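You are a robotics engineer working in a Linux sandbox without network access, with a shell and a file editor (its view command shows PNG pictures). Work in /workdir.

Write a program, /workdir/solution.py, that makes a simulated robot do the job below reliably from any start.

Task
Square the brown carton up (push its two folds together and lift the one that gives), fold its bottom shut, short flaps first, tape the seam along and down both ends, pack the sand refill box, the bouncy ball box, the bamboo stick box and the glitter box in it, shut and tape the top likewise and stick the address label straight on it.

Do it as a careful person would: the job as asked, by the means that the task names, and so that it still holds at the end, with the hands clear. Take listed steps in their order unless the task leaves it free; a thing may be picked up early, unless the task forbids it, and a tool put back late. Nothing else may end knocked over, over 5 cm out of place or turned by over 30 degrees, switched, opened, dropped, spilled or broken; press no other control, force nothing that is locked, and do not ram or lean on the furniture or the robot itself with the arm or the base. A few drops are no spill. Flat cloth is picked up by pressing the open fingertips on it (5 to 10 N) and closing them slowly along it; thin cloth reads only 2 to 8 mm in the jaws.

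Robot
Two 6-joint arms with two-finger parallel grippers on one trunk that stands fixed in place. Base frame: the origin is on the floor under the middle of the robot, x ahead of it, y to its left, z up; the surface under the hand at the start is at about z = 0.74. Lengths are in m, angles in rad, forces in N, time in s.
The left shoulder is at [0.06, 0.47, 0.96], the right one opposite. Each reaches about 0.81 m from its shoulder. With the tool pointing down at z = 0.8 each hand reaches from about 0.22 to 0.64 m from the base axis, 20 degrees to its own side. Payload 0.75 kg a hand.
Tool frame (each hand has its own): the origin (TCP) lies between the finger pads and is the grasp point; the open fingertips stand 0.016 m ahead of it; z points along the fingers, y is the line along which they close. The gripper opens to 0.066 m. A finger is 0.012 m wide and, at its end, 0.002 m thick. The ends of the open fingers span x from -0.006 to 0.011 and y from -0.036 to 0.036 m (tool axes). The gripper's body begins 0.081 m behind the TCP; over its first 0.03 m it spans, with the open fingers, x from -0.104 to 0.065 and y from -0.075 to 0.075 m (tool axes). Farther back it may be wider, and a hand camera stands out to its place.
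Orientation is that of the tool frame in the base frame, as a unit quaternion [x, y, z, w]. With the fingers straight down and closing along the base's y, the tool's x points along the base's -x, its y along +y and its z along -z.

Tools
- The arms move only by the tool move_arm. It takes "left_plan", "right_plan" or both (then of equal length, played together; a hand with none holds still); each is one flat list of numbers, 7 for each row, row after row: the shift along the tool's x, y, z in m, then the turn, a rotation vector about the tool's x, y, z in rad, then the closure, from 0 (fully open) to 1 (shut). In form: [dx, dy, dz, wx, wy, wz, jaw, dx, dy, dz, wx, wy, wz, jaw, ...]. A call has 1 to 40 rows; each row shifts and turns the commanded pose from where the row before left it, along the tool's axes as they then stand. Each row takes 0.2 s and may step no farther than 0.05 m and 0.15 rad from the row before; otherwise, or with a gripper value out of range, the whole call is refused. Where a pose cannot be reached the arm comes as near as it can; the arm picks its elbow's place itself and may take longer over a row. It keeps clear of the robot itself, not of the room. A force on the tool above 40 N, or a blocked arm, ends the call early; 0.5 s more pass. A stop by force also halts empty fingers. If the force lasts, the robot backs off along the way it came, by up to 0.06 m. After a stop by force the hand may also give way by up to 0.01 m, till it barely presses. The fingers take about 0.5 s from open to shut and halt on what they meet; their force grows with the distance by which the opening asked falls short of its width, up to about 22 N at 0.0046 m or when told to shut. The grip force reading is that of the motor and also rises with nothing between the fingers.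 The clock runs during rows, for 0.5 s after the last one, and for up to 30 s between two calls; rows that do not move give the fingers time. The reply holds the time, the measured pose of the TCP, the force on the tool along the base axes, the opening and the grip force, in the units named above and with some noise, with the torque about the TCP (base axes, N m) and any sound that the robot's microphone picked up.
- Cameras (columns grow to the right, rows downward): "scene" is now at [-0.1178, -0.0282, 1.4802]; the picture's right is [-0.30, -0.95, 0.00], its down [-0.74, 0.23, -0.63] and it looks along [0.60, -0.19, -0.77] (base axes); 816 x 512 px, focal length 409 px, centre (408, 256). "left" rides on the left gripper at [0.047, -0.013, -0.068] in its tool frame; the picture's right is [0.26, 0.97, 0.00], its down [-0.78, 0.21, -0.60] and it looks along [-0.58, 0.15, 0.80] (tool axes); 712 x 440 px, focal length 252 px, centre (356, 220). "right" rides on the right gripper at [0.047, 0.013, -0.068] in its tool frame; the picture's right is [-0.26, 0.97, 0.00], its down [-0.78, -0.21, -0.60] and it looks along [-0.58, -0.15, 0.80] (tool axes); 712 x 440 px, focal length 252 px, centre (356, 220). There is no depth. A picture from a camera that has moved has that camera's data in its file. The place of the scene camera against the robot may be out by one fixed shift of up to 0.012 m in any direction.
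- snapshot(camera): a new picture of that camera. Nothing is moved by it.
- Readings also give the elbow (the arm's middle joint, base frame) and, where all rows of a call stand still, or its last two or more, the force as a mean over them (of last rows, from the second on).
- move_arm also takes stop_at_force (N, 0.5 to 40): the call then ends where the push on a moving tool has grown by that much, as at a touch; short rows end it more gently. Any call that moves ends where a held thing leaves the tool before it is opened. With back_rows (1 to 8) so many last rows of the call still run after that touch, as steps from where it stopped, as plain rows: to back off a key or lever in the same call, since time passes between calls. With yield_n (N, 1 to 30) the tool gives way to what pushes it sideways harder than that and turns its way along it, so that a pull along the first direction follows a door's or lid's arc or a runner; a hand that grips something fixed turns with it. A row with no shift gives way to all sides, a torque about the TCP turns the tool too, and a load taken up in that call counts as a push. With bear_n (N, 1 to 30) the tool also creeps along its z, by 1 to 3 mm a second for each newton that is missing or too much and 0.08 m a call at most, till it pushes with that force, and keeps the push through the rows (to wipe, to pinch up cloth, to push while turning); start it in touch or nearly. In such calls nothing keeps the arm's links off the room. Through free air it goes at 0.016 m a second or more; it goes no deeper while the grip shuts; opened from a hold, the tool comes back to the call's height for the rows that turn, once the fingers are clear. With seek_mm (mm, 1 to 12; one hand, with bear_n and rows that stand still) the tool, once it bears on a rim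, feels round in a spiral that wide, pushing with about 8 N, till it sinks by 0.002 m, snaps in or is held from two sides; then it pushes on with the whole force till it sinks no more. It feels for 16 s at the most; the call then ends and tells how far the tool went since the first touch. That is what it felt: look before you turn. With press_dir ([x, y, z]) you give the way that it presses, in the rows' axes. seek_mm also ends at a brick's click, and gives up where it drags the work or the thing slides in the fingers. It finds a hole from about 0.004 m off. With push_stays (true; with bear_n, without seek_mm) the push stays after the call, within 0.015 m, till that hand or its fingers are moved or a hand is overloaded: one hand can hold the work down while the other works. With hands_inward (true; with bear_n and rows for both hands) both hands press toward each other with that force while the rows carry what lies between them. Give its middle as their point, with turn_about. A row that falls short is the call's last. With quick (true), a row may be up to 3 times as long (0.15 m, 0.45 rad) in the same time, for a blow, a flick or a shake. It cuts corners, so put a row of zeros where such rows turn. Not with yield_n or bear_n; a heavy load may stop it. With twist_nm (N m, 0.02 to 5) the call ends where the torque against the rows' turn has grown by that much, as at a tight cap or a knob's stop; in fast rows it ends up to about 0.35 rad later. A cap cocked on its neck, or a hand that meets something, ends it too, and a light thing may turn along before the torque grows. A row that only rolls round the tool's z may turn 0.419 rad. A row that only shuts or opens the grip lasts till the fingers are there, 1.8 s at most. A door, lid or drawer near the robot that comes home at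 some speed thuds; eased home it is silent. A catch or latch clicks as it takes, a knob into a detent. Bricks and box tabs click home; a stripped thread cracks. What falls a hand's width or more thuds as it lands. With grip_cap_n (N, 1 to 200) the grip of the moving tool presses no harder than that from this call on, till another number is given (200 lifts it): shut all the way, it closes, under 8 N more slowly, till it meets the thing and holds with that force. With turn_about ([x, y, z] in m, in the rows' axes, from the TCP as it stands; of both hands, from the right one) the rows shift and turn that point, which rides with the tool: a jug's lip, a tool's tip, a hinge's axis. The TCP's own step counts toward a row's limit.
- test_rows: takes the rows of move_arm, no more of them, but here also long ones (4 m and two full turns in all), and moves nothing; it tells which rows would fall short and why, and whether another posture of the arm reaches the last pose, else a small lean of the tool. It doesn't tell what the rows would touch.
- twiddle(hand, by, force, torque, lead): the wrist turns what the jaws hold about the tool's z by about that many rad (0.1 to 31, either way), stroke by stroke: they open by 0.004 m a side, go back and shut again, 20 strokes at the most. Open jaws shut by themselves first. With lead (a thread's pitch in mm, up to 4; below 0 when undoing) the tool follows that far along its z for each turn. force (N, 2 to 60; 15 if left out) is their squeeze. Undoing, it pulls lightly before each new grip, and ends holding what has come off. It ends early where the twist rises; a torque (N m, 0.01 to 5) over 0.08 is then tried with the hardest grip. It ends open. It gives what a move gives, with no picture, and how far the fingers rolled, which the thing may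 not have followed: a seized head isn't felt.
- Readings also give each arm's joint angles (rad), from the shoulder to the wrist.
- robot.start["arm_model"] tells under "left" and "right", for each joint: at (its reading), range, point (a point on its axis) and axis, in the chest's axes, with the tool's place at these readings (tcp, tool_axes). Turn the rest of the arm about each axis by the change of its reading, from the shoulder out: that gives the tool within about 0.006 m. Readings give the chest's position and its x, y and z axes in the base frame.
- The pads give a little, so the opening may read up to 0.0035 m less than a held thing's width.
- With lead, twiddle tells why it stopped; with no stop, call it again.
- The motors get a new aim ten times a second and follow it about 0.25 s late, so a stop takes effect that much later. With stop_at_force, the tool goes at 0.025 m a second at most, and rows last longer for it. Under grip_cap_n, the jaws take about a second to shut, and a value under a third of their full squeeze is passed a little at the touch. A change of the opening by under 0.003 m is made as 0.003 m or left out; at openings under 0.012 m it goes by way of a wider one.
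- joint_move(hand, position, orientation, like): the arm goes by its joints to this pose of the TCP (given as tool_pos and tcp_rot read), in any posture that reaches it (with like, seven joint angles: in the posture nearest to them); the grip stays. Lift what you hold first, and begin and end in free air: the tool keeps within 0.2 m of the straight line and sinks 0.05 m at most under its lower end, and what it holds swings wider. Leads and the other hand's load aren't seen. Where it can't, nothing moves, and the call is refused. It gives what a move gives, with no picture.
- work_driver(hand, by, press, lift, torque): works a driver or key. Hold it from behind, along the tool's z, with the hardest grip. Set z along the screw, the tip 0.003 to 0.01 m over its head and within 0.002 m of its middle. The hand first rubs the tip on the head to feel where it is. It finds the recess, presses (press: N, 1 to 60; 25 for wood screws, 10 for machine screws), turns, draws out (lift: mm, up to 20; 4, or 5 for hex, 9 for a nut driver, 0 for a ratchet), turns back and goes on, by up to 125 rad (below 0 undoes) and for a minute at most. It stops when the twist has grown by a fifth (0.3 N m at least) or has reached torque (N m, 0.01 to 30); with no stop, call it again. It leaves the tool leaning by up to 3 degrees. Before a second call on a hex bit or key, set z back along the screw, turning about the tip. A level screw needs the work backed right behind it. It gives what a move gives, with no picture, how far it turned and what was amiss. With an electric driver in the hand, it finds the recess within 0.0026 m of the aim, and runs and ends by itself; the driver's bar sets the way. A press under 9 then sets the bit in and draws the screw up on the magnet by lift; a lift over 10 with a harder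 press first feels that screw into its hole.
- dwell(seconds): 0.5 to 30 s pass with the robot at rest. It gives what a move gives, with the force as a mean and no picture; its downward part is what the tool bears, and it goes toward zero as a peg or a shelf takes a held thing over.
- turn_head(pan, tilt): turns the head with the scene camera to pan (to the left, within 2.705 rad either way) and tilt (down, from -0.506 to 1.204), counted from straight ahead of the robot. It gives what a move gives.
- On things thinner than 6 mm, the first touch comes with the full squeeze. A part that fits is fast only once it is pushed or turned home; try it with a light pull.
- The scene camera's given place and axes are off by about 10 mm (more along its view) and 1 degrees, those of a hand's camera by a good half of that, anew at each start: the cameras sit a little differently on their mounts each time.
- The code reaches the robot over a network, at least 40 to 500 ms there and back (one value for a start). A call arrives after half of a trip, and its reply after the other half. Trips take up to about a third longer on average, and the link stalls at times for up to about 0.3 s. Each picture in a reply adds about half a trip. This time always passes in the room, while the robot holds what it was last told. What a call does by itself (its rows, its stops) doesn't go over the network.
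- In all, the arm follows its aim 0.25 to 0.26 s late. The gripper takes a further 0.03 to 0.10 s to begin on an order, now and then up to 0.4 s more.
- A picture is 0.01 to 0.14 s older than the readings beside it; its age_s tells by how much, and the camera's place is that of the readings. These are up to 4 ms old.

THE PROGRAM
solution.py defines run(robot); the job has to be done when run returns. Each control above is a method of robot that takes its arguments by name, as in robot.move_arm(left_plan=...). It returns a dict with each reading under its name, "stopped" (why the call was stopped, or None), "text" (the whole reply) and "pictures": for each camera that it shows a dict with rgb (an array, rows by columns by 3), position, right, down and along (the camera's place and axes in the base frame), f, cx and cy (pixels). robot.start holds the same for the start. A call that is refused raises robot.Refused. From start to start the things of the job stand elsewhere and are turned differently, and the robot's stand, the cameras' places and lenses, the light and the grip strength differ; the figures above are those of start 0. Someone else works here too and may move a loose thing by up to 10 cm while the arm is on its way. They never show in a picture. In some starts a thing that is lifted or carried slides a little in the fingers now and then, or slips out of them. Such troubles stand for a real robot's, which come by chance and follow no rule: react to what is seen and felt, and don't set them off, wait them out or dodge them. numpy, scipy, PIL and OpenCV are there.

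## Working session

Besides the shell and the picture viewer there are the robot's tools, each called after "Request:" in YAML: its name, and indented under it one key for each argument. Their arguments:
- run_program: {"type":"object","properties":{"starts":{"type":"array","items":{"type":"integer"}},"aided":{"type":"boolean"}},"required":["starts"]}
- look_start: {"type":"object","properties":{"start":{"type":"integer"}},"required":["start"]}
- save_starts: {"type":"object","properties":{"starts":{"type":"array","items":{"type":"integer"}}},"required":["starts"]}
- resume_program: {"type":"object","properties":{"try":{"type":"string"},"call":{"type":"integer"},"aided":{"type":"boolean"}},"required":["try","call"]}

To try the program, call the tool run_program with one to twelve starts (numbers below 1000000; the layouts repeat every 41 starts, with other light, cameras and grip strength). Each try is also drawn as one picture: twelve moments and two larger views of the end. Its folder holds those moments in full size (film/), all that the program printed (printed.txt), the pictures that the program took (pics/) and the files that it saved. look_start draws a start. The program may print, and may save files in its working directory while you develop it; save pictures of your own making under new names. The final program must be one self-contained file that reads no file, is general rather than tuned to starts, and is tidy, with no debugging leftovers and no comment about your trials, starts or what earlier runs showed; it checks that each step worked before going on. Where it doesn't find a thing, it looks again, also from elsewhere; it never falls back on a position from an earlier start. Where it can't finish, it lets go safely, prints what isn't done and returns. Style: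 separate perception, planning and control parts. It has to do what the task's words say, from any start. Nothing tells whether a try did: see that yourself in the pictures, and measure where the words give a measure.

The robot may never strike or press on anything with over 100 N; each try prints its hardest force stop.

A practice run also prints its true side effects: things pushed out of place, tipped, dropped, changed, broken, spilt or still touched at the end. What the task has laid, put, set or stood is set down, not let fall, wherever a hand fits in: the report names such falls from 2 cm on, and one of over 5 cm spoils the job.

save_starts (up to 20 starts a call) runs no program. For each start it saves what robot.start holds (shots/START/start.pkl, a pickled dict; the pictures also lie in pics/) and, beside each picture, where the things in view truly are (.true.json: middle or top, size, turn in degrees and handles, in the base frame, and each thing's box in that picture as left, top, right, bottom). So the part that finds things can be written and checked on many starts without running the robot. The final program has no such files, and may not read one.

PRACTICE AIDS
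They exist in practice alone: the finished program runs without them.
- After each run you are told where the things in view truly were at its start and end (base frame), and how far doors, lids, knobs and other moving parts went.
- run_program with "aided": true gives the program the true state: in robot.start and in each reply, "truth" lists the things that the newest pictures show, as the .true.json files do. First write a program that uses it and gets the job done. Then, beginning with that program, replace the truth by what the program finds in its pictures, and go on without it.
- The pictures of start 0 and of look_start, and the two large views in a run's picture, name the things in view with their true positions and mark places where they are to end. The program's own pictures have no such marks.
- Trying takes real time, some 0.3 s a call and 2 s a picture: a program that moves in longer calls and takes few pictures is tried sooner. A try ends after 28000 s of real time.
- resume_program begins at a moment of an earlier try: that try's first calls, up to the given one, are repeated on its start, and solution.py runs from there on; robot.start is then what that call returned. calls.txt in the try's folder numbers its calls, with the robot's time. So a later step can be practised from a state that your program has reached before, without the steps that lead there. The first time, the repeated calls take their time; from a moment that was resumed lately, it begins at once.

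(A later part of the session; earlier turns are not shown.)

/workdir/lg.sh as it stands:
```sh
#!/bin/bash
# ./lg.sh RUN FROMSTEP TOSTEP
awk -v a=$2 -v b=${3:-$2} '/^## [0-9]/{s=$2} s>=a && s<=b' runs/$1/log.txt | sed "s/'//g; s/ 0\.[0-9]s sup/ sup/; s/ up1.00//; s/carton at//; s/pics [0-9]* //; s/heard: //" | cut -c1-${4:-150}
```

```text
truly, at the start (base frame, m): brown carton middle [0.358, -0.13, 0.742], turned -66.0 degrees; sand refill box middle [0.32, 0.147, 0.758], turned -153.0 degrees; brown carton inside top [0.317, -0.148, 0.813], turned -66.0 degrees; bouncy ball box middle [0.535, 0.2, 0.757], turned -3.0 degrees; bamboo stick box middle [0.34, 0.038, 0.755], turned 79.0 degrees; glitter box middle [0.465, 0.097, 0.756], turned -143.0 degrees; address label middle [0.619, 0.116, 0.815], turned -93.0 degrees; brown carton left wall middle [0.346, -0.102, 0.748], turned to 2.0 degrees (shut 90.0, open 0.0); brown carton left bottom flap middle [0.271, -0.135, 0.748], turned to 0.0 degrees (shut 90.0, open 0.0); brown carton left top flap middle [0.422, -0.069, 0.748], turned to 0.0 degrees (shut 90.0, open 0.0); brown carton front bottom flap middle [0.279, -0.164, 0.742], turned to 0.0 degrees (shut 90.0, open 0.0); brown carton front top flap middle [0.437, -0.095, 0.742], turned to 0.0 degrees (shut 90.0, open 0.0); brown carton back wall middle [0.414, -0.258, 0.751], turned to 178.0 degrees (shut 90.0, open 0.0); brown carton back bottom flap middle [0.335, -0.292, 0.751], turned to 0.0 degrees (shut 90.0, open 0.0); brown carton back top flap middle [0.493, -0.224, 0.751], turned to 0.0 degrees (shut 90.0, open 0.0); red tape gun middle [0.458, -0.455, 0.769], turned 19.0 degrees
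truly, at the end (base frame, m): address label middle [0.365, -0.121, 0.845], turned -141.0 degrees; brown carton right top flap middle [0.409, -0.173, 0.839], turned to 90.0 degrees (shut 90.0, open 0.0); brown carton back top flap middle [0.341, -0.145, 0.843], turned to 90.2 degrees (shut 90.0, open 0.0); red tape gun middle [0.455, -0.453, 0.769], turned 20.0 degrees; brown carton back wall middle [0.313, -0.167, 0.792], turned to 91.1 degrees (shut 90.0, open 0.0); brown carton right wall middle [0.432, -0.2, 0.792], turned to 88.9 degrees (shut 90.0, open 0.0); brown carton front top flap middle [0.395, -0.097, 0.843], turned to 90.3 degrees (shut 90.0, open 0.0); brown carton left top flap middle [0.327, -0.069, 0.839], turned to 90.0 degrees (shut 90.0, open 0.0); brown carton left wall middle [0.304, -0.042, 0.792], turned to 88.9 degrees (shut 90.0, open 0.0)
truly, parts that move: brown carton left wall turns from 90 (shut) to 0 (open) degrees: 2 at the start, 2 to 135 on the way, 88.9 at the end; brown carton left bottom flap turns from 90 (shut) to 0 (open) degrees: 0 at the start, 0 to 124.3 on the way, 89.7 at the end; brown carton left top flap turns from 90 (shut) to 0 (open) degrees: 0 at the start, 0 to 109.1 on the way, 90 at the end; brown carton front bottom flap turns from 90 (shut) to 0 (open) degrees: 0 at the start, -3 to 90.4 on the way, 90 at the end; brown carton front top flap turns from 90 (shut) to 0 (open) degrees: 0 at the start, -53.5 to 90.4 on the way, 90.3 at the end; brown carton back wall turns from 90 (shut) to 0 (open) degrees: 178 at the start, 45 to 178 on the way, 91.1 at the end; brown carton back bottom flap turns from 90 (shut) to 0 (open) degrees: 0 at the start, -0.8 to 90.4 on the way, 90 at the end; brown carton back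 top flap turns from 90 (shut) to 0 (open) degrees: 0 at the start, -41.8 to 90.3 on the way, 90.2 at the end

start 26: the program ran to its end; ended at 266 s after 190 calls; force stops 0; side effects: order sand is still touched; order sticks is still touched; order balls is still touched; order glitter is still touched; picture: runs/079_start26/film.png
truly, at the start (base frame, m): sand refill box middle [0.392, 0.208, 0.758], turned 58.0 degrees; brown carton inside top [0.458, -0.078, 0.813], turned -102.0 degrees; bouncy ball box middle [0.544, 0.187, 0.757], turned -145.0 degrees; bamboo stick box middle [0.411, 0.083, 0.755], turned -82.0 degrees; glitter box middle [0.533, 0.074, 0.756], turned 92.0 degrees; address label middle [0.658, 0.168, 0.815], turned -99.0 degrees; brown carton back bottom flap middle [0.388, -0.207, 0.751], turned to 0.0 degrees (shut 90.0, open 0.0); brown carton front bottom flap middle [0.417, -0.07, 0.742], turned to 0.0 degrees (shut 90.0, open 0.0); brown carton left bottom flap middle [0.427, -0.041, 0.748], turned to 0.0 degrees (shut 90.0, open 0.0); brown carton back wall middle [0.473, -0.224, 0.751], turned to 178.0 degrees (shut 90.0, open 0.0); brown carton left wall middle [0.508, -0.058, 0.748], turned to 2.0 degrees (shut 90.0, open 0.0); brown carton left top flap middle [0.588, -0.075, 0.748], turned to 0.0 degrees (shut 90.0, open 0.0); brown carton back top flap middle [0.557, -0.242, 0.751], turned to 0.0 degrees (shut 90.0, open 0.0); brown carton front top flap middle [0.586, -0.105, 0.742], turned to 0.0 degrees (shut 90.0, open 0.0)
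truly, at the end (base frame, m): brown carton middle [0.395, 0.127, 0.742], turned -91.0 degrees; sand refill box middle [-0.017, -0.055, 0.851], turned -90.0 degrees; brown carton inside top [0.351, 0.128, 0.813], turned -91.0 degrees; bouncy ball box middle [-0.018, 0.034, 0.85], turned 90.0 degrees; bamboo stick box middle [0.081, -0.055, 0.848], turned -90.0 degrees; glitter box middle [0.081, 0.034, 0.849], turned 90.0 degrees; address label middle [0.658, 0.168, 0.815], turned -99.0 degrees; brown carton left bottom flap middle [0.314, 0.17, 0.782], turned to 0.0 degrees (shut 90.0, open 0.0); brown carton left wall middle [0.396, 0.168, 0.782], turned to 31.5 degrees (shut 90.0, open 0.0); red tape gun middle [0.513, -0.446, 0.769], turned -8.0 degrees; brown carton left top flap middle [0.478, 0.167, 0.782], turned to 0.0 degrees (shut 90.0, open 0.0); brown carton front bottom flap middle [0.309, 0.128, 0.742], turned to 0.2 degrees (shut 90.0, open 0.0); brown carton back bottom flap middle [0.307, 0.009, 0.819], turned to 0.0 degrees (shut 90.0, open 0.0); brown carton back wall middle [0.394, 0.008, 0.819], turned to 148.5 degrees (shut 90.0, open 0.0); brown carton right bottom flap middle [0.311, -0.032, 0.779], turned to 0.0 degrees (shut 90.0, open 0.0); brown carton front top flap middle [0.482, 0.126, 0.742], turned to 0.1 degrees (shut 90.0, open 0.0)
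truly, parts that move: brown carton back bottom flap turns from 90 (shut) to 0 (open) degrees: 0 at the start, 0 to 0 on the way, 0 at the end; brown carton front bottom flap turns from 90 (shut) to 0 (open) degrees: 0 at the start, 0 to 0.2 on the way, 0.2 at the end; brown carton left bottom flap turns from 90 (shut) to 0 (open) degrees: 0 at the start, 0 to 0 on the way, 0 at the end; brown carton back wall turns from 90 (shut) to 0 (open) degrees: 178 at the start, 94.9 to 178 on the way, 148.5 at the end; brown carton left wall turns from 90 (shut) to 0 (open) degrees: 2 at the start, 2 to 85.1 on the way, 31.5 at the end; brown carton left top flap turns from 90 (shut) to 0 (open) degrees: 0 at the start, 0 to 0 on the way, 0 at the end; brown carton back top flap turns from 90 (shut) to 0 (open) degrees: 0 at the start, 0 to 0 on the way, 0 at the end; brown carton front top flap turns from 90 (shut) to 0 (open) degrees: 0 at the start, 0 to 0.1 on the way, 0.1 at the end

start 27: the program ran to its end; ended at 876 s after 536 calls; force stops 1, the hardest at 40 N; side effects: none; picture: runs/079_start27/film.png
truly, at the start (base frame, m): brown carton middle [0.399, -0.07, 0.742], turned -106.0 degrees; sand refill box middle [0.332, 0.252, 0.758], turned 69.0 degrees; brown carton inside top [0.356, -0.057, 0.813], turned -106.0 degrees; bouncy ball box middle [0.447, 0.2, 0.757], turned -52.0 degrees; bamboo stick box middle [0.32, 0.142, 0.755], turned -123.0 degrees; glitter box middle [0.462, 0.105, 0.756], turned -83.0 degrees; address label middle [0.591, 0.214, 0.815], turned -109.0 degrees; brown carton left bottom flap middle [0.328, -0.018, 0.748], turned to 0.0 degrees (shut 90.0, open 0.0); brown carton front bottom flap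 middle [0.316, -0.046, 0.742], turned to 0.0 degrees (shut 90.0, open 0.0); brown carton back bottom flap middle [0.276, -0.18, 0.751], turned to 0.0 degrees (shut 90.0, open 0.0); brown carton left wall middle [0.407, -0.041, 0.748], turned to 2.0 degrees (shut 90.0, open 0.0); brown carton back wall middle [0.359, -0.204, 0.751], turned to 178.0 degrees (shut 90.0, open 0.0); brown carton left top flap middle [0.486, -0.065, 0.748], turned to 0.0 degrees (shut 90.0, open 0.0); brown carton front top flap middle [0.482, -0.095, 0.742], turned to 0.0 degrees (shut 90.0, open 0.0); brown carton back top flap middle [0.442, -0.229, 0.751], turned to 0.0 degrees (shut 90.0, open 0.0); label feeder middle [0.616, 0.205, 0.777], turned -109.0 degrees
truly, at the end (base frame, m): address label middle [0.361, -0.113, 0.845], turned -144.0 degrees; red tape gun middle [0.422, -0.424, 0.769], turned 16.0 degrees; brown carton right top flap middle [0.403, -0.165, 0.839], turned to 90.0 degrees (shut 90.0, open 0.0); brown carton back top flap middle [0.335, -0.135, 0.843], turned to 90.2 degrees (shut 90.0, open 0.0); brown carton right wall middle [0.425, -0.194, 0.792], turned to 89.1 degrees (shut 90.0, open 0.0); brown carton back wall middle [0.307, -0.156, 0.792], turned to 90.9 degrees (shut 90.0, open 0.0); brown carton front top flap middle [0.392, -0.09, 0.843], turned to 90.3 degrees (shut 90.0, open 0.0); brown carton left top flap middle [0.324, -0.059, 0.839], turned to 90.0 degrees (shut 90.0, open 0.0); brown carton left wall middle [0.302, -0.031, 0.792], turned to 89.1 degrees (shut 90.0, open 0.0); yellow face cloth middle [0.511, -0.674, 0.755], its own corners [[0.469, -0.673, 0.742], [0.468, -0.784, 0.745], [0.561, -0.784, 0.743], [0.6, -0.638, 0.743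]], 47% lying open
truly, parts that move: brown carton left bottom flap turns from 90 (shut) to 0 (open) degrees: 0 at the start, 0 to 124.6 on the way, 89.7 at the end; brown carton front bottom flap turns from 90 (shut) to 0 (open) degrees: 0 at the start, -1 to 90.3 on the way, 90 at the end; brown carton back bottom flap turns from 90 (shut) to 0 (open) degrees: 0 at the start, -0.1 to 90.4 on the way, 90 at the end; brown carton left wall turns from 90 (shut) to 0 (open) degrees: 2 at the start, 2 to 135 on the way, 89.1 at the end; brown carton back wall turns from 90 (shut) to 0 (open) degrees: 178 at the start, 45 to 178 on the way, 90.9 at the end; brown carton left top flap turns from 90 (shut) to 0 (open) degrees: 0 at the start, -0.5 to 102.9 on the way, 90 at the end; brown carton front top flap turns from 90 (shut) to 0 (open) degrees: 0 at the start, -53.3 to 90.4 on the way, 90.3 at the end; brown carton back top flap turns from 90 (shut) to 0 (open) degrees: 0 at the start, -43.2 to 90.3 on the way, 90.2 at the end

start 29: the program ran to its end; ended at 308 s after 194 calls; force stops 0; side effects: order sand is still touched; order sticks is still touched; order balls is still touched; order glitter is still touched; picture: runs/079_start29/film.png
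truly, at the start (base frame, m): brown carton middle [0.492, -0.075, 0.742], turned -67.0 degrees; sand refill box middle [0.32, 0.24, 0.758], turned -136.0 degrees; brown carton inside top [0.451, -0.093, 0.813], turned -67.0 degrees; bouncy ball box middle [0.429, 0.264, 0.757], turned -134.0 degrees; bamboo stick box middle [0.33, 0.114, 0.755], turned -103.0 degrees; glitter box middle [0.49, 0.161, 0.756], turned -31.0 degrees; address label middle [0.625, 0.174, 0.815], turned -88.0 degrees; brown carton left bottom flap middle [0.405, -0.08, 0.748], turned to 0.0 degrees (shut 90.0, open 0.0); brown carton front bottom flap middle [0.413, -0.109, 0.742], turned to 0.0 degrees (shut 90.0, open 0.0); brown carton left wall middle [0.481, -0.047, 0.748], turned to 2.0 degrees (shut 90.0, open 0.0); brown carton back bottom flap middle [0.468, -0.238, 0.751], turned to 0.0 degrees (shut 90.0, open 0.0); brown carton back wall middle [0.547, -0.204, 0.751], turned to 178.0 degrees (shut 90.0, open 0.0); brown carton left top flap middle [0.557, -0.015, 0.748], turned to 0.0 degrees (shut 90.0, open 0.0); brown carton front top flap middle [0.572, -0.041, 0.742], turned to 0.0 degrees (shut 90.0, open 0.0); label feeder middle [0.651, 0.175, 0.777], turned -88.0 degrees; brown carton back top flap middle [0.627, -0.17, 0.751], turned to 0.0 degrees (shut 90.0, open 0.0)
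truly, at the end (base frame, m): brown carton middle [0.472, -0.021, 0.844], turned 11.0 degrees; sand refill box middle [-0.024, 0.037, 0.851], turned -90.0 degrees; brown carton inside top [0.41, -0.079, 0.844], turned 11.0 degrees; bouncy ball box middle [0.08, -0.053, 0.85], turned 90.0 degrees; bamboo stick box middle [-0.022, -0.053, 0.848], turned -90.0 degrees; glitter box middle [0.077, 0.036, 0.849], turned -90.0 degrees; address label middle [0.625, 0.174, 0.815], turned -88.0 degrees; brown carton right bottom flap middle [0.418, -0.116, 0.945], turned to 0.1 degrees (shut 90.0, open 0.0); brown carton back bottom flap middle [0.348, -0.135, 0.843], turned to -0.0 degrees (shut 90.0, open 0.0); brown carton right wall middle [0.401, -0.035, 0.945], turned to 90.0 degrees (shut 90.0, open 0.0); brown carton right top flap middle [0.385, 0.045, 0.945], turned to 0.2 degrees (shut 90.0, open 0.0); brown carton back wall middle [0.331, -0.05, 0.843], turned to 90.0 degrees (shut 90.0, open 0.0); brown carton front bottom flap middle [0.489, -0.106, 0.844], turned to 0.6 degrees (shut 90.0, open 0.0); brown carton back top flap middle [0.313, 0.035, 0.843], turned to 0.0 degrees (shut 90.0, open 0.0); brown carton front top flap middle [0.454, 0.064, 0.844], turned to 0.4 degrees (shut 90.0, open 0.0); red tape gun middle [0.44, -0.418, 0.769], turned 9.0 degrees
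truly, parts that move: brown carton left bottom flap turns from 90 (shut) to 0 (open) degrees: 0 at the start, 0 to 1.8 on the way, 1.3 at the end; brown carton front bottom flap turns from 90 (shut) to 0 (open) degrees: 0 at the start, 0 to 0.6 on the way, 0.6 at the end; brown carton left wall turns from 90 (shut) to 0 (open) degrees: 2 at the start, 2 to 135 on the way, 91.3 at the end; brown carton back bottom flap turns from 90 (shut) to 0 (open) degrees: 0 at the start, 0 to 0 on the way, -0 at the end; brown carton back wall turns from 90 (shut) to 0 (open) degrees: 178 at the start, 45 to 178 on the way, 90 at the end; brown carton left top flap turns from 90 (shut) to 0 (open) degrees: 0 at the start, 0 to 1.4 on the way, 1.4 at the end; brown carton front top flap turns from 90 (shut) to 0 (open) degrees: 0 at the start, 0 to 0.4 on the way, 0.4 at the end; brown carton back top flap turns from 90 (shut) to 0 (open) degrees: 0 at the start, 0 to 0 on the way, 0 at the end

start 30: the program ran to its end; ended at 1022 s after 611 calls; force stops 0; side effects: none; picture: runs/079_start30/film.png
truly, at the start (base frame, m): brown carton middle [0.397, -0.095, 0.742], turned -97.0 degrees; sand refill box middle [0.31, 0.197, 0.758], turned -85.0 degrees; brown carton inside top [0.352, -0.09, 0.813], turned -97.0 degrees; bouncy ball box middle [0.537, 0.187, 0.757], turned -30.0 degrees; bamboo stick box middle [0.38, 0.089, 0.755], turned -173.0 degrees; glitter box middle [0.52, 0.06, 0.756], turned -145.0 degrees; address label middle [0.648, 0.138, 0.815], turned -77.0 degrees; brown carton left bottom flap middle [0.318, -0.056, 0.748], turned to 0.0 degrees (shut 90.0, open 0.0); brown carton front bottom flap middle [0.311, -0.085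, 0.742], turned to 0.0 degrees (shut 90.0, open 0.0); brown carton left wall middle [0.4, -0.065, 0.748], turned to 2.0 degrees (shut 90.0, open 0.0); brown carton back bottom flap middle [0.295, -0.224, 0.751], turned to 0.0 degrees (shut 90.0, open 0.0); brown carton back wall middle [0.381, -0.234, 0.751], turned to 178.0 degrees (shut 90.0, open 0.0); brown carton left top flap middle [0.482, -0.075, 0.748], turned to 0.0 degrees (shut 90.0, open 0.0); brown carton front top flap middle [0.483, -0.105, 0.742], turned to 0.0 degrees (shut 90.0, open 0.0); brown carton back top flap middle [0.466, -0.244, 0.751], turned to 0.0 degrees (shut 90.0, open 0.0); label feeder middle [0.673, 0.144, 0.777], turned -77.0 degrees
truly, at the end (base frame, m): address label middle [0.373, -0.116, 0.845], turned -142.0 degrees; brown carton right top flap middle [0.416, -0.166, 0.839], turned to 90.0 degrees (shut 90.0, open 0.0); brown carton back top flap middle [0.347, -0.138, 0.843], turned to 90.2 degrees (shut 90.0, open 0.0); red tape gun middle [0.474, -0.475, 0.769], turned 26.0 degrees; brown carton back wall middle [0.32, -0.161, 0.792], turned to 90.7 degrees (shut 90.0, open 0.0); brown carton right wall middle [0.439, -0.193, 0.792], turned to 89.3 degrees (shut 90.0, open 0.0); brown carton front top flap middle [0.402, -0.091, 0.843], turned to 90.3 degrees (shut 90.0, open 0.0); brown carton left top flap middle [0.333, -0.063, 0.839], turned to 90.0 degrees (shut 90.0, open 0.0); brown carton left wall middle [0.31, -0.036, 0.792], turned to 89.3 degrees (shut 90.0, open 0.0)
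truly, parts that move: brown carton left bottom flap turns from 90 (shut) to 0 (open) degrees: 0 at the start, 0 to 120.6 on the way, 89.7 at the end; brown carton front bottom flap turns from 90 (shut) to 0 (open) degrees: 0 at the start, -2.8 to 90.4 on the way, 90 at the end; brown carton left wall turns from 90 (shut) to 0 (open) degrees: 2 at the start, 2 to 135 on the way, 89.3 at the end; brown carton back bottom flap turns from 90 (shut) to 0 (open) degrees: 0 at the start, -1 to 90.4 on the way, 90 at the end; brown carton back wall turns from 90 (shut) to 0 (open) degrees: 178 at the start, 45 to 178 on the way, 90.7 at the end; brown carton left top flap turns from 90 (shut) to 0 (open) degrees: 0 at the start, 0 to 103.7 on the way, 90 at the end; brown carton front top flap turns from 90 (shut) to 0 (open) degrees: 0 at the start, -53.4 to 90.4 on the way, 90.3 at the end; brown carton back top flap turns from 90 (shut) to 0 (open) degrees: 0 at the start, -33.9 to 90.3 on the way, 90.2 at the end

start 28: the program ran to its end; ended at 914 s after 562 calls; force stops 0; side effects: none; picture: runs/079_start28/film.png
truly, at the start (base frame, m): brown carton middle [0.42, -0.283, 0.742], turned -68.0 degrees; sand refill box middle [0.347, 0.019, 0.758], turned -87.0 degrees; brown carton inside top [0.378, -0.3, 0.813], turned -68.0 degrees; bouncy ball box middle [0.458, 0.044, 0.757], turned 83.0 degrees; bamboo stick box middle [0.334, -0.09, 0.755], turned -77.0 degrees; glitter box middle [0.441, -0.065, 0.756], turned -76.0 degrees; address label middle [0.582, -0.028, 0.815], turned -83.0 degrees; brown carton front bottom flap middle [0.34, -0.315, 0.742], turned to 0.0 degrees (shut 90.0, open 0.0); brown carton left bottom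 flap middle [0.332, -0.286, 0.748], turned to 0.0 degrees (shut 90.0, open 0.0); brown carton back bottom flap middle [0.392, -0.445, 0.751], turned to 0.0 degrees (shut 90.0, open 0.0); brown carton left wall middle [0.409, -0.255, 0.748], turned to 2.0 degrees (shut 90.0, open 0.0); brown carton back wall middle [0.472, -0.413, 0.751], turned to 178.0 degrees (shut 90.0, open 0.0); brown carton left top flap middle [0.485, -0.224, 0.748], turned to 0.0 degrees (shut 90.0, open 0.0); brown carton front top flap middle [0.5, -0.251, 0.742], turned to 0.0 degrees (shut 90.0, open 0.0); brown carton back top flap middle [0.552, -0.381, 0.751], turned to 0.0 degrees (shut 90.0, open 0.0); label feeder middle [0.608, -0.025, 0.777], turned -83.0 degrees
truly, at the end (base frame, m): brown carton middle [0.419, -0.071, 0.792], turned -50.0 degrees; address label middle [0.361, -0.117, 0.845], turned -141.0 degrees; brown carton right top flap middle [0.407, -0.169, 0.839], turned to 89.9 degrees (shut 90.0, open 0.0); brown carton back top flap middle [0.338, -0.142, 0.843], turned to 90.2 degrees (shut 90.0, open 0.0); brown carton back wall middle [0.31, -0.166, 0.792], turned to 91.0 degrees (shut 90.0, open 0.0); brown carton right wall middle [0.43, -0.196, 0.792], turned to 89.0 degrees (shut 90.0, open 0.0); brown carton front top flap middle [0.391, -0.094, 0.843], turned to 90.2 degrees (shut 90.0, open 0.0); brown carton left top flap middle [0.322, -0.067, 0.839], turned to 89.9 degrees (shut 90.0, open 0.0); red tape gun middle [0.477, -0.62, 0.769], turned 3.0 degrees; brown carton front bottom flap middle [0.391, -0.094, 0.742], turned to 90.0 degrees (shut 90.0, open 0.0); brown carton left wall middle [0.299, -0.041, 0.792], turned to 89.0 degrees (shut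 90.0, open 0.0)
truly, parts that move: brown carton front bottom flap turns from 90 (shut) to 0 (open) degrees: 0 at the start, -2.7 to 90.3 on the way, 90 at the end; brown carton left bottom flap turns from 90 (shut) to 0 (open) degrees: 0 at the start, 0 to 122 on the way, 89.7 at the end; brown carton back bottom flap turns from 90 (shut) to 0 (open) degrees: 0 at the start, -0.8 to 90.4 on the way, 90 at the end; brown carton left wall turns from 90 (shut) to 0 (open) degrees: 2 at the start, 2 to 135 on the way, 89 at the end; brown carton back wall turns from 90 (shut) to 0 (open) degrees: 178 at the start, 45 to 178 on the way, 91 at the end; brown carton left top flap turns from 90 (shut) to 0 (open) degrees: 0 at the start, 0 to 108.2 on the way, 89.9 at the end; brown carton front top flap turns from 90 (shut) to 0 (open) degrees: 0 at the start, -53.4 to 90.4 on the way, 90.2 at the end; brown carton back top flap turns from 90 (shut) to 0 (open) degrees: 0 at the start, -40.2 to 90.3 on the way, 90.2 at the end
```

```bash
cd /workdir; grep -E "TROUBLE|BAD|STOP|## done" runs/079_start*/log.txt | grep -v "left the tool" | sed 's/runs.079_start//; s/.log.txt//' | cut -c1-170; for n in 21 26 29; do echo == $n; ./lg.sh 079_start$n 2 3 150 | grep -v "moved" | head -14; done
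```

```text
14:!! TROUBLE t468 tape the bottom the tape does not hold in one strip []
14:## done t1153 call 610 real 2231
15:   t292.2 STOP stopped in row 8 (left hand): the force on the tool passed its limit at 42 N (the readings are from after the 
15:   t296.1 STOP stopped in row 3 (right hand): the force on the tool passed its limit at 51 N (the readings are from after the
15:!! TROUBLE t864 pack the boxes the bamboo stick box cannot be held []
15:## done t1291 call 636 real 2292
20:!! TROUBLE t218 square the carton up the carton is not in sight ['bend_over:2157', 'carton:2750', 'carton:884', 'followed:2732', 'followed:869']
20:t227 s 0.4s sup0.62 carton at[366 -314 906] yaw70 up-0.11 th65 fl[-0 0 -0 0] err [36 -4 -100]-1.1 th30 [0 -0 0 0] BAD
20:!! TROUBLE t227 stand the carton up the left hand cannot get at its work ['carry:2186', 'reach_carton:1940', 'reach:1934', 'begin:1825']
20:!! TROUBLE t234 stand the carton up the left hand cannot get at its work ['carry:2186', 'reach_carton:1940', 'reach:1934', 'begin:1825']
20:t242 sr 0.5s sup0.41 carton at[328 -314 899] yaw77 up-0.01 th64 fl[-0 0 0 0] err [67 -15 -93]-0.6 th31 [0 -0 0 0] BAD
20:!! TROUBLE t242 stand the carton up the left hand cannot get at its work ['carry:2186', 'reach_carton:1940', 'reach:1934', 'begin:1825']
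20:t249 sr 0.5s sup0.42 carton at[327 -315 899] yaw77 up0.00 th65 fl[-0 0 0 0] err [52 -9 -93]-0.4 th32 [0 -0 0 0] BAD
20:!! TROUBLE t249 stand the carton up the left hand cannot get at its work ['carry:2186', 'reach_carton:1940', 'reach:1934', 'begin:1825']
20:t257 sr 0.5s sup0.45 carton at[327 -316 896] yaw77 up0.01 th65 fl[-0 0 0 0] err [40 -6 -91]-0.9 th32 [0 -0 0 0] BAD
21:!! TROUBLE t225 square the carton up the right hand cannot get at its work ['bend_over:2136', 'reach_carton:1940', 'reach:1934', 'begin:1825']
21:!! TROUBLE t234 square the carton up the right hand cannot get at its work ['bend_over:2136', 'reach_carton:1940', 'reach:1934', 'begin:1825']
21:!! TROUBLE t242 square the carton up the right hand cannot get at its work ['bend_over:2136', 'reach_carton:1940', 'reach:1934', 'begin:1825']
21:!! TROUBLE t250 square the carton up the right hand cannot get at its work ['bend_over:2136', 'reach_carton:1940', 'reach:1934', 'begin:1825']
22:## done t1010 call 561 real 1885
24:!! TROUBLE t435 tape the bottom the tape does not hold in one strip []
24:## done t1041 call 637 real 2222
25:## done t995 call 545 real 1855
26:!! TROUBLE t236 square the carton up the right hand cannot get at its work ['bend_over:2136', 'reach_carton:1940', 'reach:1934', 'begin:1825']
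26:!! TROUBLE t244 square the carton up the right hand cannot get at its work ['bend_over:2136', 'reach_carton:1940', 'reach:1934', 'begin:1825']
26:!! TROUBLE t251 square the carton up the right hand cannot get at its work ['bend_over:2136', 'reach_carton:1940', 'reach:1934', 'begin:1825']
26:!! TROUBLE t258 square the carton up the right hand cannot get at its work ['bend_over:2136', 'reach_carton:1940', 'reach:1934', 'begin:1825']
27:   t388.2 STOP stopped in row 4 (right hand): the force on the tool passed its limit at 40 N (the readings are from after the
27:## done t876 call 536 real 1699
28:## done t914 call 562 real 1815
29:t248 slr 1.0s sup0.42 carton at[384 -154 848] yaw85 up0.01 th91 fl[-0 0 0 0] err [26 53 -41]3.3 th-9 [0 -0 0 0] BAD
29:!! TROUBLE t256 stand the carton up the right hand cannot get at its work ['carry:2186', 'reach_carton:1940', 'reach:1934', 'begin:1825']
29:t266 s 0.3s sup0.59 carton at[401 -35 843] yaw7 up0.00 th90 fl[0 1 0 -0] err [-24 14 -104]-90.3 th-32 [0 -1 -0 0] BAD
29:!! TROUBLE t266 stand the carton up the right hand cannot get at its work ['carry:2186', 'reach_carton:1940', 'reach:1934', 'begin:1825']
29:t280 s 0.1s sup0.61 carton at[401 -35 843] yaw7 up0.00 th90 fl[0 1 0 -0] err [-25 14 -104]-90.3 th-33 [0 -1 -0 0] BAD
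29:!! TROUBLE t280 stand the carton up the right hand cannot get at its work ['carry:2186', 'reach_carton:1940', 'reach:1934', 'begin:1825']
29:t293 s 0.1s sup0.60 carton at[401 -35 843] yaw7 up0.00 th90 fl[0 1 0 -0] err [-25 14 -104]-90.3 th-33 [0 -1 -0 0] BAD
29:!! TROUBLE t293 stand the carton up the right hand cannot get at its work ['carry:2186', 'reach_carton:1940', 'reach:1934', 'begin:1825']
29:t306 s 0.1s sup0.61 carton at[401 -35 843] yaw7 up0.00 th90 fl[0 1 0 -0] err [-25 14 -104]-90.3 th-33 [0 -1 -0 0] BAD
30:!! TROUBLE t804 tape the top the tape does not hold in one strip []
30:## done t1021 call 611 real 2124
== 21
## 2 square the carton up: t150 call 93 real 323
t158 slr sup0.91 [448 -160 746] yaw90 up-0.00 th2 fl[0 0 -0 0] err [12 1 -0]0.8 th-0 [0 0 0 0] 
t171 slr sup0.96 [449 -140 780] yaw90 up-0.00 th30 fl[0 0 -0 0] err [11 1 -1]1.0 th-0 [0 0 0 0] 
t179 slr sup0.93 [451 -144 773] yaw91 up0.00 th25 fl[0 0 -0 0] err [11 1 -0]0.7 th-0 [0 0 0 0] 
t184 slr sup0.93 [451 -144 773] yaw91 up0.00 th25 fl[0 0 -0 0] err [11 1 -0]0.8 th-0 [0 0 0 0] 
   t195.9 STOP stopped in row 4 (right hand): the held thing left the tool; the commanded pose is now the measured one
t225 slr 1.1s sup0.84 [453 48 769] yaw89 up-0.00 th22 fl[0 1 0 0] err [9 1 -0]0.7 th-0 [0 -1 0 0] 
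!! TROUBLE t225 square the carton up the right hand cannot get at its work [bend_over:2136, reach_carton:1940, reach:1934, begin:1825]
t234 s sup0.96 [452 48 769] yaw89 up-0.00 th22 fl[0 1 -0 0] err [9 2 0]0.6 th1 [0 -1 0 0] 
!! TROUBLE t234 square the carton up the right hand cannot get at its work [bend_over:2136, reach_carton:1940, reach:1934, begin:1825]
t242 s sup0.96 [452 48 769] yaw89 up-0.00 th22 fl[0 1 -0 0] err [9 2 0]0.6 th1 [0 -1 0 0] 
!! TROUBLE t242 square the carton up the right hand cannot get at its work [bend_over:2136, reach_carton:1940, reach:1934, begin:1825]
t250 s sup0.96 [452 48 769] yaw89 up-0.00 th22 fl[0 1 -0 0] err [9 2 0]0.7 th1 [0 -1 0 0] 
!! TROUBLE t250 square the carton up the right hand cannot get at its work [bend_over:2136, reach_carton:1940, reach:1934, begin:1825]
== 26
## 2 square the carton up: t155 call 94 real 369
t160 sr sup0.91 [487 -156 746] yaw78 up-0.00 th2 fl[0 0 -0 0] err [1 -1 -0]0.4 th-0 [0 0 0 0] 
t165 sr sup0.91 [390 -150 747] yaw90 up-0.00 th2 fl[0 0 0 0] err [2 -1 -0]-0.2 th-0 [0 -0 0 0] 
t172 slr sup0.92 [390 -150 746] yaw90 up-0.00 th2 fl[0 0 0 0] err [2 -1 -0]-0.0 th-0 [0 -0 0 0] 
t183 slr sup0.89 [392 -128 779] yaw90 up-0.00 th30 fl[0 0 0 0] err [1 -1 -0]0.0 th-0 [0 -0 0 0] 
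t190 slr sup0.94 [392 -130 774] yaw90 up0.00 th26 fl[0 0 0 0] err [2 -1 -0]-0.1 th-0 [0 0 0 0] 
t195 slr sup0.94 [392 -130 774] yaw90 up0.00 th26 fl[0 0 0 0] err [1 -1 -0]-0.0 th-0 [0 0 0 0] 
   t206.3 STOP stopped in row 4 (right hand): the held thing left the tool; the commanded pose is now the measured one
t236 slr 1.0s sup0.90 [395 67 781] yaw89 up-0.00 th32 fl[0 0 0 0] err [2 -1 -0]0.0 th-0 [0 -0 0 0] 
!! TROUBLE t236 square the carton up the right hand cannot get at its work [bend_over:2136, reach_carton:1940, reach:1934, begin:1825]
t244 s sup0.93 [394 67 781] yaw89 up-0.00 th32 fl[0 0 0 0] err [1 -1 -0]0.2 th0 [0 0 0 0] 
!! TROUBLE t244 square the carton up the right hand cannot get at its work [bend_over:2136, reach_carton:1940, reach:1934, begin:1825]
t251 s sup0.93 [395 67 780] yaw89 up0.00 th32 fl[0 0 0 0] err [2 -1 -0]0.1 th-0 [0 -0 0 0] 
!! TROUBLE t251 square the carton up the right hand cannot get at its work [bend_over:2136, reach_carton:1940, reach:1934, begin:1825]
== 29
## 2 square the carton up: t162 call 94 real 374
t166 sr sup0.88 [520 -139 747] yaw113 up0.00 th2 fl[0 0 0 0] err [3 2 -0]0.6 th-0 [0 0 0 0] 
t172 sr sup0.85 [376 -150 747] yaw84 up-0.00 th2 fl[0 0 0 0] err [3 1 -0]-0.3 th0 [0 -0 0 0] 
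t178 slr sup0.87 [376 -150 746] yaw84 up-0.00 th2 fl[0 0 0 0] err [3 1 -0]0.3 th-0 [0 -0 0 0] 
t194 slr sup0.90 [384 -126 780] yaw83 up-0.00 th31 fl[0 0 0 0] err [4 2 -0]0.2 th-0 [0 0 0 0] 
t203 slr sup0.92 [385 -128 774] yaw84 up-0.00 th26 fl[0 0 0 0] err [3 2 -0]0.2 th-0 [0 0 0 0] 
t209 slr sup0.91 [385 -128 774] yaw84 up-0.00 th26 fl[0 0 0 0] err [3 1 -0]0.3 th-0 [0 0 0 0] 
t248 slr 1.0s sup0.42 [384 -154 848] yaw85 up0.01 th91 fl[-0 0 0 0] err [26 53 -41]3.3 th-9 [0 -0 0 0] BAD
## 3 stand the carton up: t248 call 146 real 571
!! TROUBLE t256 stand the carton up the right hand cannot get at its work [carry:2186, reach_carton:1940, reach:1934, begin:1825]
t266 s sup0.59 [401 -35 843] yaw7 up0.00 th90 fl[0 1 0 -0] err [-24 14 -104]-90.3 th-32 [0 -1 -0 0] BAD
!! TROUBLE t266 stand the carton up the right hand cannot get at its work [carry:2186, reach_carton:1940, reach:1934, begin:1825]
t280 s sup0.61 [401 -35 843] yaw7 up0.00 th90 fl[0 1 0 -0] err [-25 14 -104]-90.3 th-33 [0 -1 -0 0] BAD
!! TROUBLE t280 stand the carton up the right hand cannot get at its work [carry:2186, reach_carton:1940, reach:1934, begin:1825]
```

```bash
cd /workdir; ./lg.sh 079_start20 2 3 190 | grep -v moved | sed -n '22,48p'; grep -h "gun in hand" runs/079_start*/log.txt | cut -c1-60 | tr '\n' ';'
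```

```text
t181 slr sup0.86 [381 -129 775] yaw93 up-0.00 th27 fl[0 0 -0 0] err [-1 -1 -0]-0.7 th0 [0 0 0 0] 
  t182.0 l[372 42 758]e[-0 -1 2]F[-6 6 5]o66 r[381 -279 812]e[-4 -0 1]F[3 -1 5]o30 at[381 -124 773] yaw93 up-0.00 th25 fl[0 0 -0 0]
  t183.0 l[374 41 757]e[2 -2 1]F[-7 5 6]o66 r[385 -279 809]e[-0 0 -1]F[-10 -2 4]o30 at[381 -123 772] yaw93 up0.00 th24 fl[0 0 -0 0]
  t183.9 l[373 42 756]e[1 -1 -0]F[8 -6 -8]o66 r[386 -278 810]e[0 1 -0]F[-4 1 -7]o30 at[381 -123 772] yaw93 up0.00 th24 fl[0 0 -0 0]
  t185.1 l[376 41 750]e[4 -0 7]F[-9 16 18]o66 r[389 -277 802]e[4 -6 0]F[-10 -13 8]o31 at[384 -122 768] yaw93 up0.00 th20 fl[0 0 -0 0]
  t187.4 l[379 43 750]e[6 2 6]F[-10 21 22]o66 r[391 -232 865]e[12 -12 13]F[-4 -19 11]o30 at[385 -99 800] yaw93 up0.00 th53 fl[0 0 -0 0]
  t189.7 l[382 45 748]e[9 4 4]F[-6 13 13]o66 r[389 -153 893]e[12 5 29]F[-11 -8 26]o28 at[386 -60 814] yaw93 up0.00 th90 fl[0 0 -0 0]
  t191.5 l[364 171 812]e[-3 -1 -2]F[8 -5 -8]o66 r[389 -152 893]e[12 6 29]F[-10 -7 26]o28 at[386 -60 814] yaw93 up-0.00 th90 fl[0 0 -0 0]
  t194.2 l[364 172 813]e[-3 -0 -1]F[7 -5 -7]o66 r[385 -77 849]e[9 1 17]F[-12 -14 15]o30 at[383 -38 793] yaw94 up0.00 th135 fl[0 0 -0 0]
  t215.4 l[363 173 816]e[-4 1 1]F[3 -2 -5]o66 r[384 -161 882]e[3 3 4]F[10 7 0]o29 at[381 -99 807] yaw94 up-0.00 th114 fl[0 0 -0 0]
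  t217.9 l[364 173 816]e[-3 1 2]F[5 -1 -4]o66 r[384 -208 961]e[2 -3 -4]F[-0 2 -8]o30 at[381 -155 847] yaw94 up0.02 th92 fl[0 0 -0 0]
!! TROUBLE t218 square the carton up the carton is not in sight [bend_over:2157, carton:2750, carton:884, followed:2732, followed:869]
  t220.2 l[364 173 816]e[-3 1 2]F[4 -1 -4]o66 r[385 -209 962]e[2 -3 -2]F[1 2 -8]o30 at[382 -156 848] yaw94 up0.01 th91 fl[-0 0 -0 0]
  t221.7 l[365 198 863]e[-1 -1 -1]F[7 -4 -7]o66 r[385 -209 963]e[3 -4 -2]F[2 2 -7]o30 at[382 -156 848] yaw94 up0.01 th91 fl[-0 0 -0 0]
  t222.8 l[364 198 863]e[-2 -0 -1]F[9 -4 -7]o66 r[385 -209 964]e[3 -3 -1]F[3 1 -6]o30 at[383 -156 848] yaw94 up0.01 th91 fl[-0 0 -0 0]
  t224.2 l[364 199 863]e[-2 -0 -1]F[7 -5 -5]o66 r[386 -234 1010]e[2 -3 -5]F[0 1 -8]o30 at[383 -196 872] yaw95 up0.02 th75 fl[-0 0 -0 0]
  t226.8 l[432 340 1128]e[2 1 -4]F[3 -2 -5]o66 r[340 -340 1054]e[2 -4 -4]F[11 2 1]o30 at[366 -314 906] yaw70 up-0.11 th65 fl[-0 0 -0 0]
t227 s sup0.62 [366 -314 906] yaw70 up-0.11 th65 fl[-0 0 -0 0] err [36 -4 -100]-1.1 th30 [0 -0 0 0] BAD
## 3 stand the carton up: t227 call 179 real 525
!! TROUBLE t227 stand the carton up the left hand cannot get at its work [carry:2186, reach_carton:1940, reach:1934, begin:1825]
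!! TROUBLE t234 stand the carton up the left hand cannot get at its work [carry:2186, reach_carton:1940, reach:1934, begin:1825]
t242 sr sup0.41 [328 -314 899] yaw77 up-0.01 th64 fl[-0 0 0 0] err [67 -15 -93]-0.6 th31 [0 -0 0 0] BAD
!! TROUBLE t242 stand the carton up the left hand cannot get at its work [carry:2186, reach_carton:1940, reach:1934, begin:1825]
t249 sr sup0.42 [327 -315 899] yaw77 up0.00 th65 fl[-0 0 0 0] err [52 -9 -93]-0.4 th32 [0 -0 0 0] BAD
!! TROUBLE t249 stand the carton up the left hand cannot get at its work [carry:2186, reach_carton:1940, reach:1934, begin:1825]
t257 sr sup0.45 [327 -316 896] yaw77 up0.01 th65 fl[-0 0 0 0] err [40 -6 -91]-0.9 th32 [0 -0 0 0] BAD
t394 gun in hand: tilt 38.1 at [46 -0 4] o22 f22 true tilt 3;t537 gun in hand: tilt 41.6 at [48 -0 2] o22 f22 true tilt 4;t983 gun in hand: tilt 40.9 at [48 -0 6] o22 f22 true tilt 4;t527 gun in hand: tilt 39.1 at [50 0 5] o22 f33 true tilt 39;t1104 gun in hand: tilt 38.0 at [46 0 -1] o22 f33 true tilt ;t392 gun in hand: tilt 37.8 at [51 -0 6] o22 f26 true tilt 3;t843 gun in hand: tilt 38.2 at [51 0 6] o22 f26 true tilt 38;t368 gun in hand: tilt 39.0 at [47 -0 4] o22 f27 true tilt 3;t495 gun in hand: tilt 38.7 at [49 -0 1] o22 f27 true tilt 3;t890 gun in hand: tilt 37.7 at [45 -0 2] o22 f27 true tilt 3;t397 gun in hand: tilt 39.3 at [50 0 3] o22 f33 true tilt 39;t822 gun in hand: tilt 38.3 at [48 0 4] o22 f33 true tilt 39;t341 gun in hand: tilt 39.1 at [51 0 3] o22 f24 true tilt 39;t726 gun in hand: tilt 38.7 at [50 1 2] o22 f24 true tilt 39;t373 gun in hand: tilt 33.7 at [50 0 4] o22 f33 true tilt 34;t766 gun in hand: tilt 36.9 at [52 0 5] o22 f33 true tilt 37;t354 gun in hand: tilt 38.8 at [50 -0 4] o22 f21 true tilt 3;t740 gun in hand: tilt 38.4 at [49 -0 3] o22 f21 true tilt 3;t864 gun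 in hand: tilt 38.2 at [50 -0 4] o22 f21 true tilt 3;
```

```bash
cd /workdir; awk '$2>183 && $2<226' runs/079_start21/calls.txt | tr '\n' ';'; echo; awk '$2>194 && $2<237' runs/079_start26/calls.txt | tr '\n' ';'; echo; grep -c "left the tool" runs/07[389]_start*/log.txt | grep -v ":0" | tr '\n' ' '; for f in runs/07[389]_start*/log.txt; do sed -n '/^## 2/,/^## 3/p' $f | grep "left the tool" | sed "s|^|$f|" | cut -c1-90; done; ./lg.sh 079_start15 3 3 150 | grep -v moved | head -20;  ./lg.sh 079_start15 10 10 150 | head -50
```

```text
118 184.2 s move_arm;119 184.3 s snapshot;120 184.5 s snapshot;121 184.7 s snapshot;122 185.7 s move_arm;123 186.5 s move_arm;124 187.4 s move_arm;125 188.6 s move_arm;126 191.3 s move_arm;127 193.5 s move_arm;128 195.9 s move_arm;129 196.8 s joint_move;130 197.6 s joint_move;131 199.0 s move_arm;132 201.6 s move_arm;133 220.3 s dwell;134 222.9 s move_arm;135 225.3 s move_arm;136 225.4 s snapshot;137 225.6 s snapshot;138 225.8 s snapshot;
126 195.2 s move_arm;127 195.3 s snapshot;128 195.5 s snapshot;129 195.6 s snapshot;130 196.7 s move_arm;131 197.5 s move_arm;132 198.2 s move_arm;133 199.4 s move_arm;134 202.1 s move_arm;135 204.3 s move_arm;136 206.3 s move_arm;137 207.1 s joint_move;138 207.8 s joint_move;139 209.2 s move_arm;140 211.8 s move_arm;141 230.4 s dwell;142 233.1 s move_arm;143 235.6 s move_arm;144 235.6 s snapshot;145 235.8 s snapshot;146 235.9 s snapshot;
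runs/073_start0/log.txt:1 runs/073_start1/log.txt:1 runs/073_start10/log.txt:1 runs/073_start11/log.txt:1 runs/073_start2/log.txt:2 runs/073_start5/log.txt:2 runs/073_start6/log.txt:1 runs/073_start7/log.txt:1 runs/073_start8/log.txt:1 runs/073_start9/log.txt:1 runs/078_start12/log.txt:1 runs/078_start13/log.txt:1 runs/078_start14/log.txt:1 runs/078_start16/log.txt:1 runs/078_start18/log.txt:1 runs/078_start22/log.txt:1 runs/078_start23/log.txt:1 runs/079_start15/log.txt:1 runs/079_start21/log.txt:1 runs/079_start24/log.txt:1 runs/079_start25/log.txt:1 runs/079_start26/log.txt:1 runs/079_start27/log.txt:1 runs/079_start28/log.txt:1 runs/079_start30/log.txt:1 runs/073_start0/log.txt   t220.7 STOP stopped in row 5 (right hand): the held thing left t
runs/073_start1/log.txt   t236.5 STOP stopped in row 10 (right hand): the held thing left 
runs/073_start10/log.txt   t231.3 STOP stopped in row 10 (right hand): the held thing left
runs/073_start11/log.txt   t287.5 STOP stopped in row 10 (right hand): the held thing left
runs/073_start2/log.txt   t221.8 STOP stopped in row 10 (right hand): the held thing left 
runs/073_start5/log.txt   t252.0 STOP stopped in row 8 (right hand): the held thing left t
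runs/073_start5/log.txt   t253.1 STOP stopped (right hand): the held thing left the tool; 
runs/073_start6/log.txt   t259.0 STOP stopped in row 10 (right hand): the held thing left 
runs/073_start7/log.txt   t220.1 STOP stopped in row 10 (right hand): the held thing left 
runs/073_start8/log.txt   t231.6 STOP stopped in row 10 (right hand): the held thing left 
runs/078_start12/log.txt   t227.7 STOP stopped in row 8 (right hand): the held thing left 
runs/078_start13/log.txt   t206.2 STOP stopped in row 6 (right hand): the held thing left 
runs/078_start14/log.txt   t226.8 STOP stopped in row 10 (right hand): the held thing left
runs/078_start16/log.txt   t228.7 STOP stopped in row 10 (right hand): the held thing left
runs/078_start18/log.txt   t198.4 STOP stopped in row 10 (right hand): the held thing left
runs/078_start22/log.txt   t225.6 STOP stopped in row 10 (right hand): the held thing left
runs/078_start23/log.txt   t204.6 STOP stopped in row 8 (right hand): the held thing left 
runs/079_start15/log.txt   t351.2 STOP stopped in row 10 (right hand): the held thing left
runs/079_start21/log.txt   t195.9 STOP stopped in row 4 (right hand): the held thing left 
runs/079_start24/log.txt   t225.8 STOP stopped in row 5 (right hand): the held thing left 
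runs/079_start25/log.txt   t237.7 STOP stopped in row 10 (right hand): the held thing left
runs/079_start26/log.txt   t206.3 STOP stopped in row 4 (right hand): the held thing left 
runs/079_start27/log.txt   t187.7 STOP stopped in row 10 (right hand): the held thing left
runs/079_start28/log.txt   t220.1 STOP stopped in row 10 (right hand): the held thing left
runs/079_start30/log.txt   t201.5 STOP stopped in row 10 (right hand): the held thing left
## 3 stand the carton up: t376 call 192 real 715
t389 slr sup0.88 [379 -82 814] yaw93 up-0.00 th92 fl[0 0 -0 0] err [3 3 -0]0.0 th0 [0 0 0 0] 
t407 slr sup0.92 [370 -116 861] yaw130 th88 fl[0 0 -0 0] err [3 3 -1]0.2 th0 [1 2 2 -0] 
## 10 pack the boxes: t694 call 336 real 1351
t702 sr sup0.69 sand r [-14 -55 851] moved [3 0 0]-0.5 err [4 -2 0]-1.5
t726 sr sand r shows True [1 2 -2]tilt 0
t726 sr sup0.91 [370 -88 793] yaw102 th90 fl[1 -23 -0 -27] err [1 4 -0]0.6 th1 [1 0 0 2] 
t737 sr sup0.86 bouncy [77 34 850] moved [-4 -1 0]-0.7 err [0 -0 0]0.3
t762 sr bouncy shows True [-1 1 -2]tilt 0
t762 sr sup0.92 [370 -89 793] yaw102 th90 fl[1 -23 -0 -30] err [1 4 -0]0.5 th1 [2 1 -0 -1] 
t769 sr sup0.77 bamboo [-29 37 870] moved [-12 2 22]0.4 err [-10 2 22]0.4
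t772 sr sup0.61 bamboo [-31 34 870] moved [-2 -3 0]-14.0 err [-12 -1 22]-13.6
t776 sr sup0.61 bamboo [-31 34 870] moved [0 0 0]-1.8 err [-12 -1 22]-15.4
t790 s sup0.89 bamboo [-15 37 848] moved [17 3 -22]14.1 err [4 2 0]0.5
t797 sr sup0.59 bamboo [-31 39 870] moved [-16 2 22]-4.8 err [-12 4 22]-4.4
t800 sr sup0.58 bamboo [-31 34 870] moved [-0 -5 0]-11.2 err [-12 -1 22]-15.5
t815 s sup0.56 bamboo [-36 35 870] moved [-6 -4 0]-12.6 err [-17 -0 22]-17.0
t822 sr sup0.60 bamboo [-31 34 870] moved [5 -1 0]1.8 err [-12 -1 22]-15.3
t836 s sup0.89 bamboo [-15 37 848] moved [22 2 -22]17.4 err [4 2 0]0.4
t842 sr sup0.60 bamboo [-30 37 870] moved [-15 0 22]0.6 err [-11 2 22]1.1
t846 sr sup0.61 bamboo [-31 34 870] moved [-1 -3 0]-14.9 err [-12 -1 22]-13.9
t849 sr sup0.65 bamboo [-31 34 870] moved [0 0 0]-1.7 err [-12 -1 22]-15.5
t864 s sup0.56 bamboo [-37 35 870] moved [-5 1 0]-5.6 err [-18 0 22]-19.4
!! TROUBLE t864 pack the boxes the bamboo stick box cannot be held []
t873 s sup0.96 [370 -89 793] yaw102 th90 fl[1 -23 -0 -30] err [1 4 -0]0.3 th1 [1 1 -0 -2] 
t873 sr sup0.82 gun moved [-1 -1 2]-0.1 err [6 2 2]0.2
t873 s sup0.89 bamboo [-15 37 848] moved [22 2 -22]19.8 err [4 2 0]0.4
t873 s sup0.84 glitte [87 -54 849] moved [6 1 0]-0.5 err [3 2 0]-0.5
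t883 sr sup0.56 bamboo [-18 34 848] moved [-3 -3 0]0.4 err [1 -1 0]0.8
t907 sr bamboo shows True [-5 1 -2]tilt 0
t907 sr sup0.90 [369 -89 793] yaw102 th90 fl[1 -23 -0 -30] err [1 4 -0]0.6 th1 [1 1 0 2] 
t918 sr sup0.86 glitte [85 -56 849] moved [-3 -2 0]0.6 err [1 0 0]0.1
t942 sr glitte shows True [-2 4 -2]tilt 0
t942 sr sup0.93 [370 -89 793] yaw102 th90 fl[1 -23 -0 -30] err [1 4 -0]0.4 th1 [3 2 -0 -1] 
```

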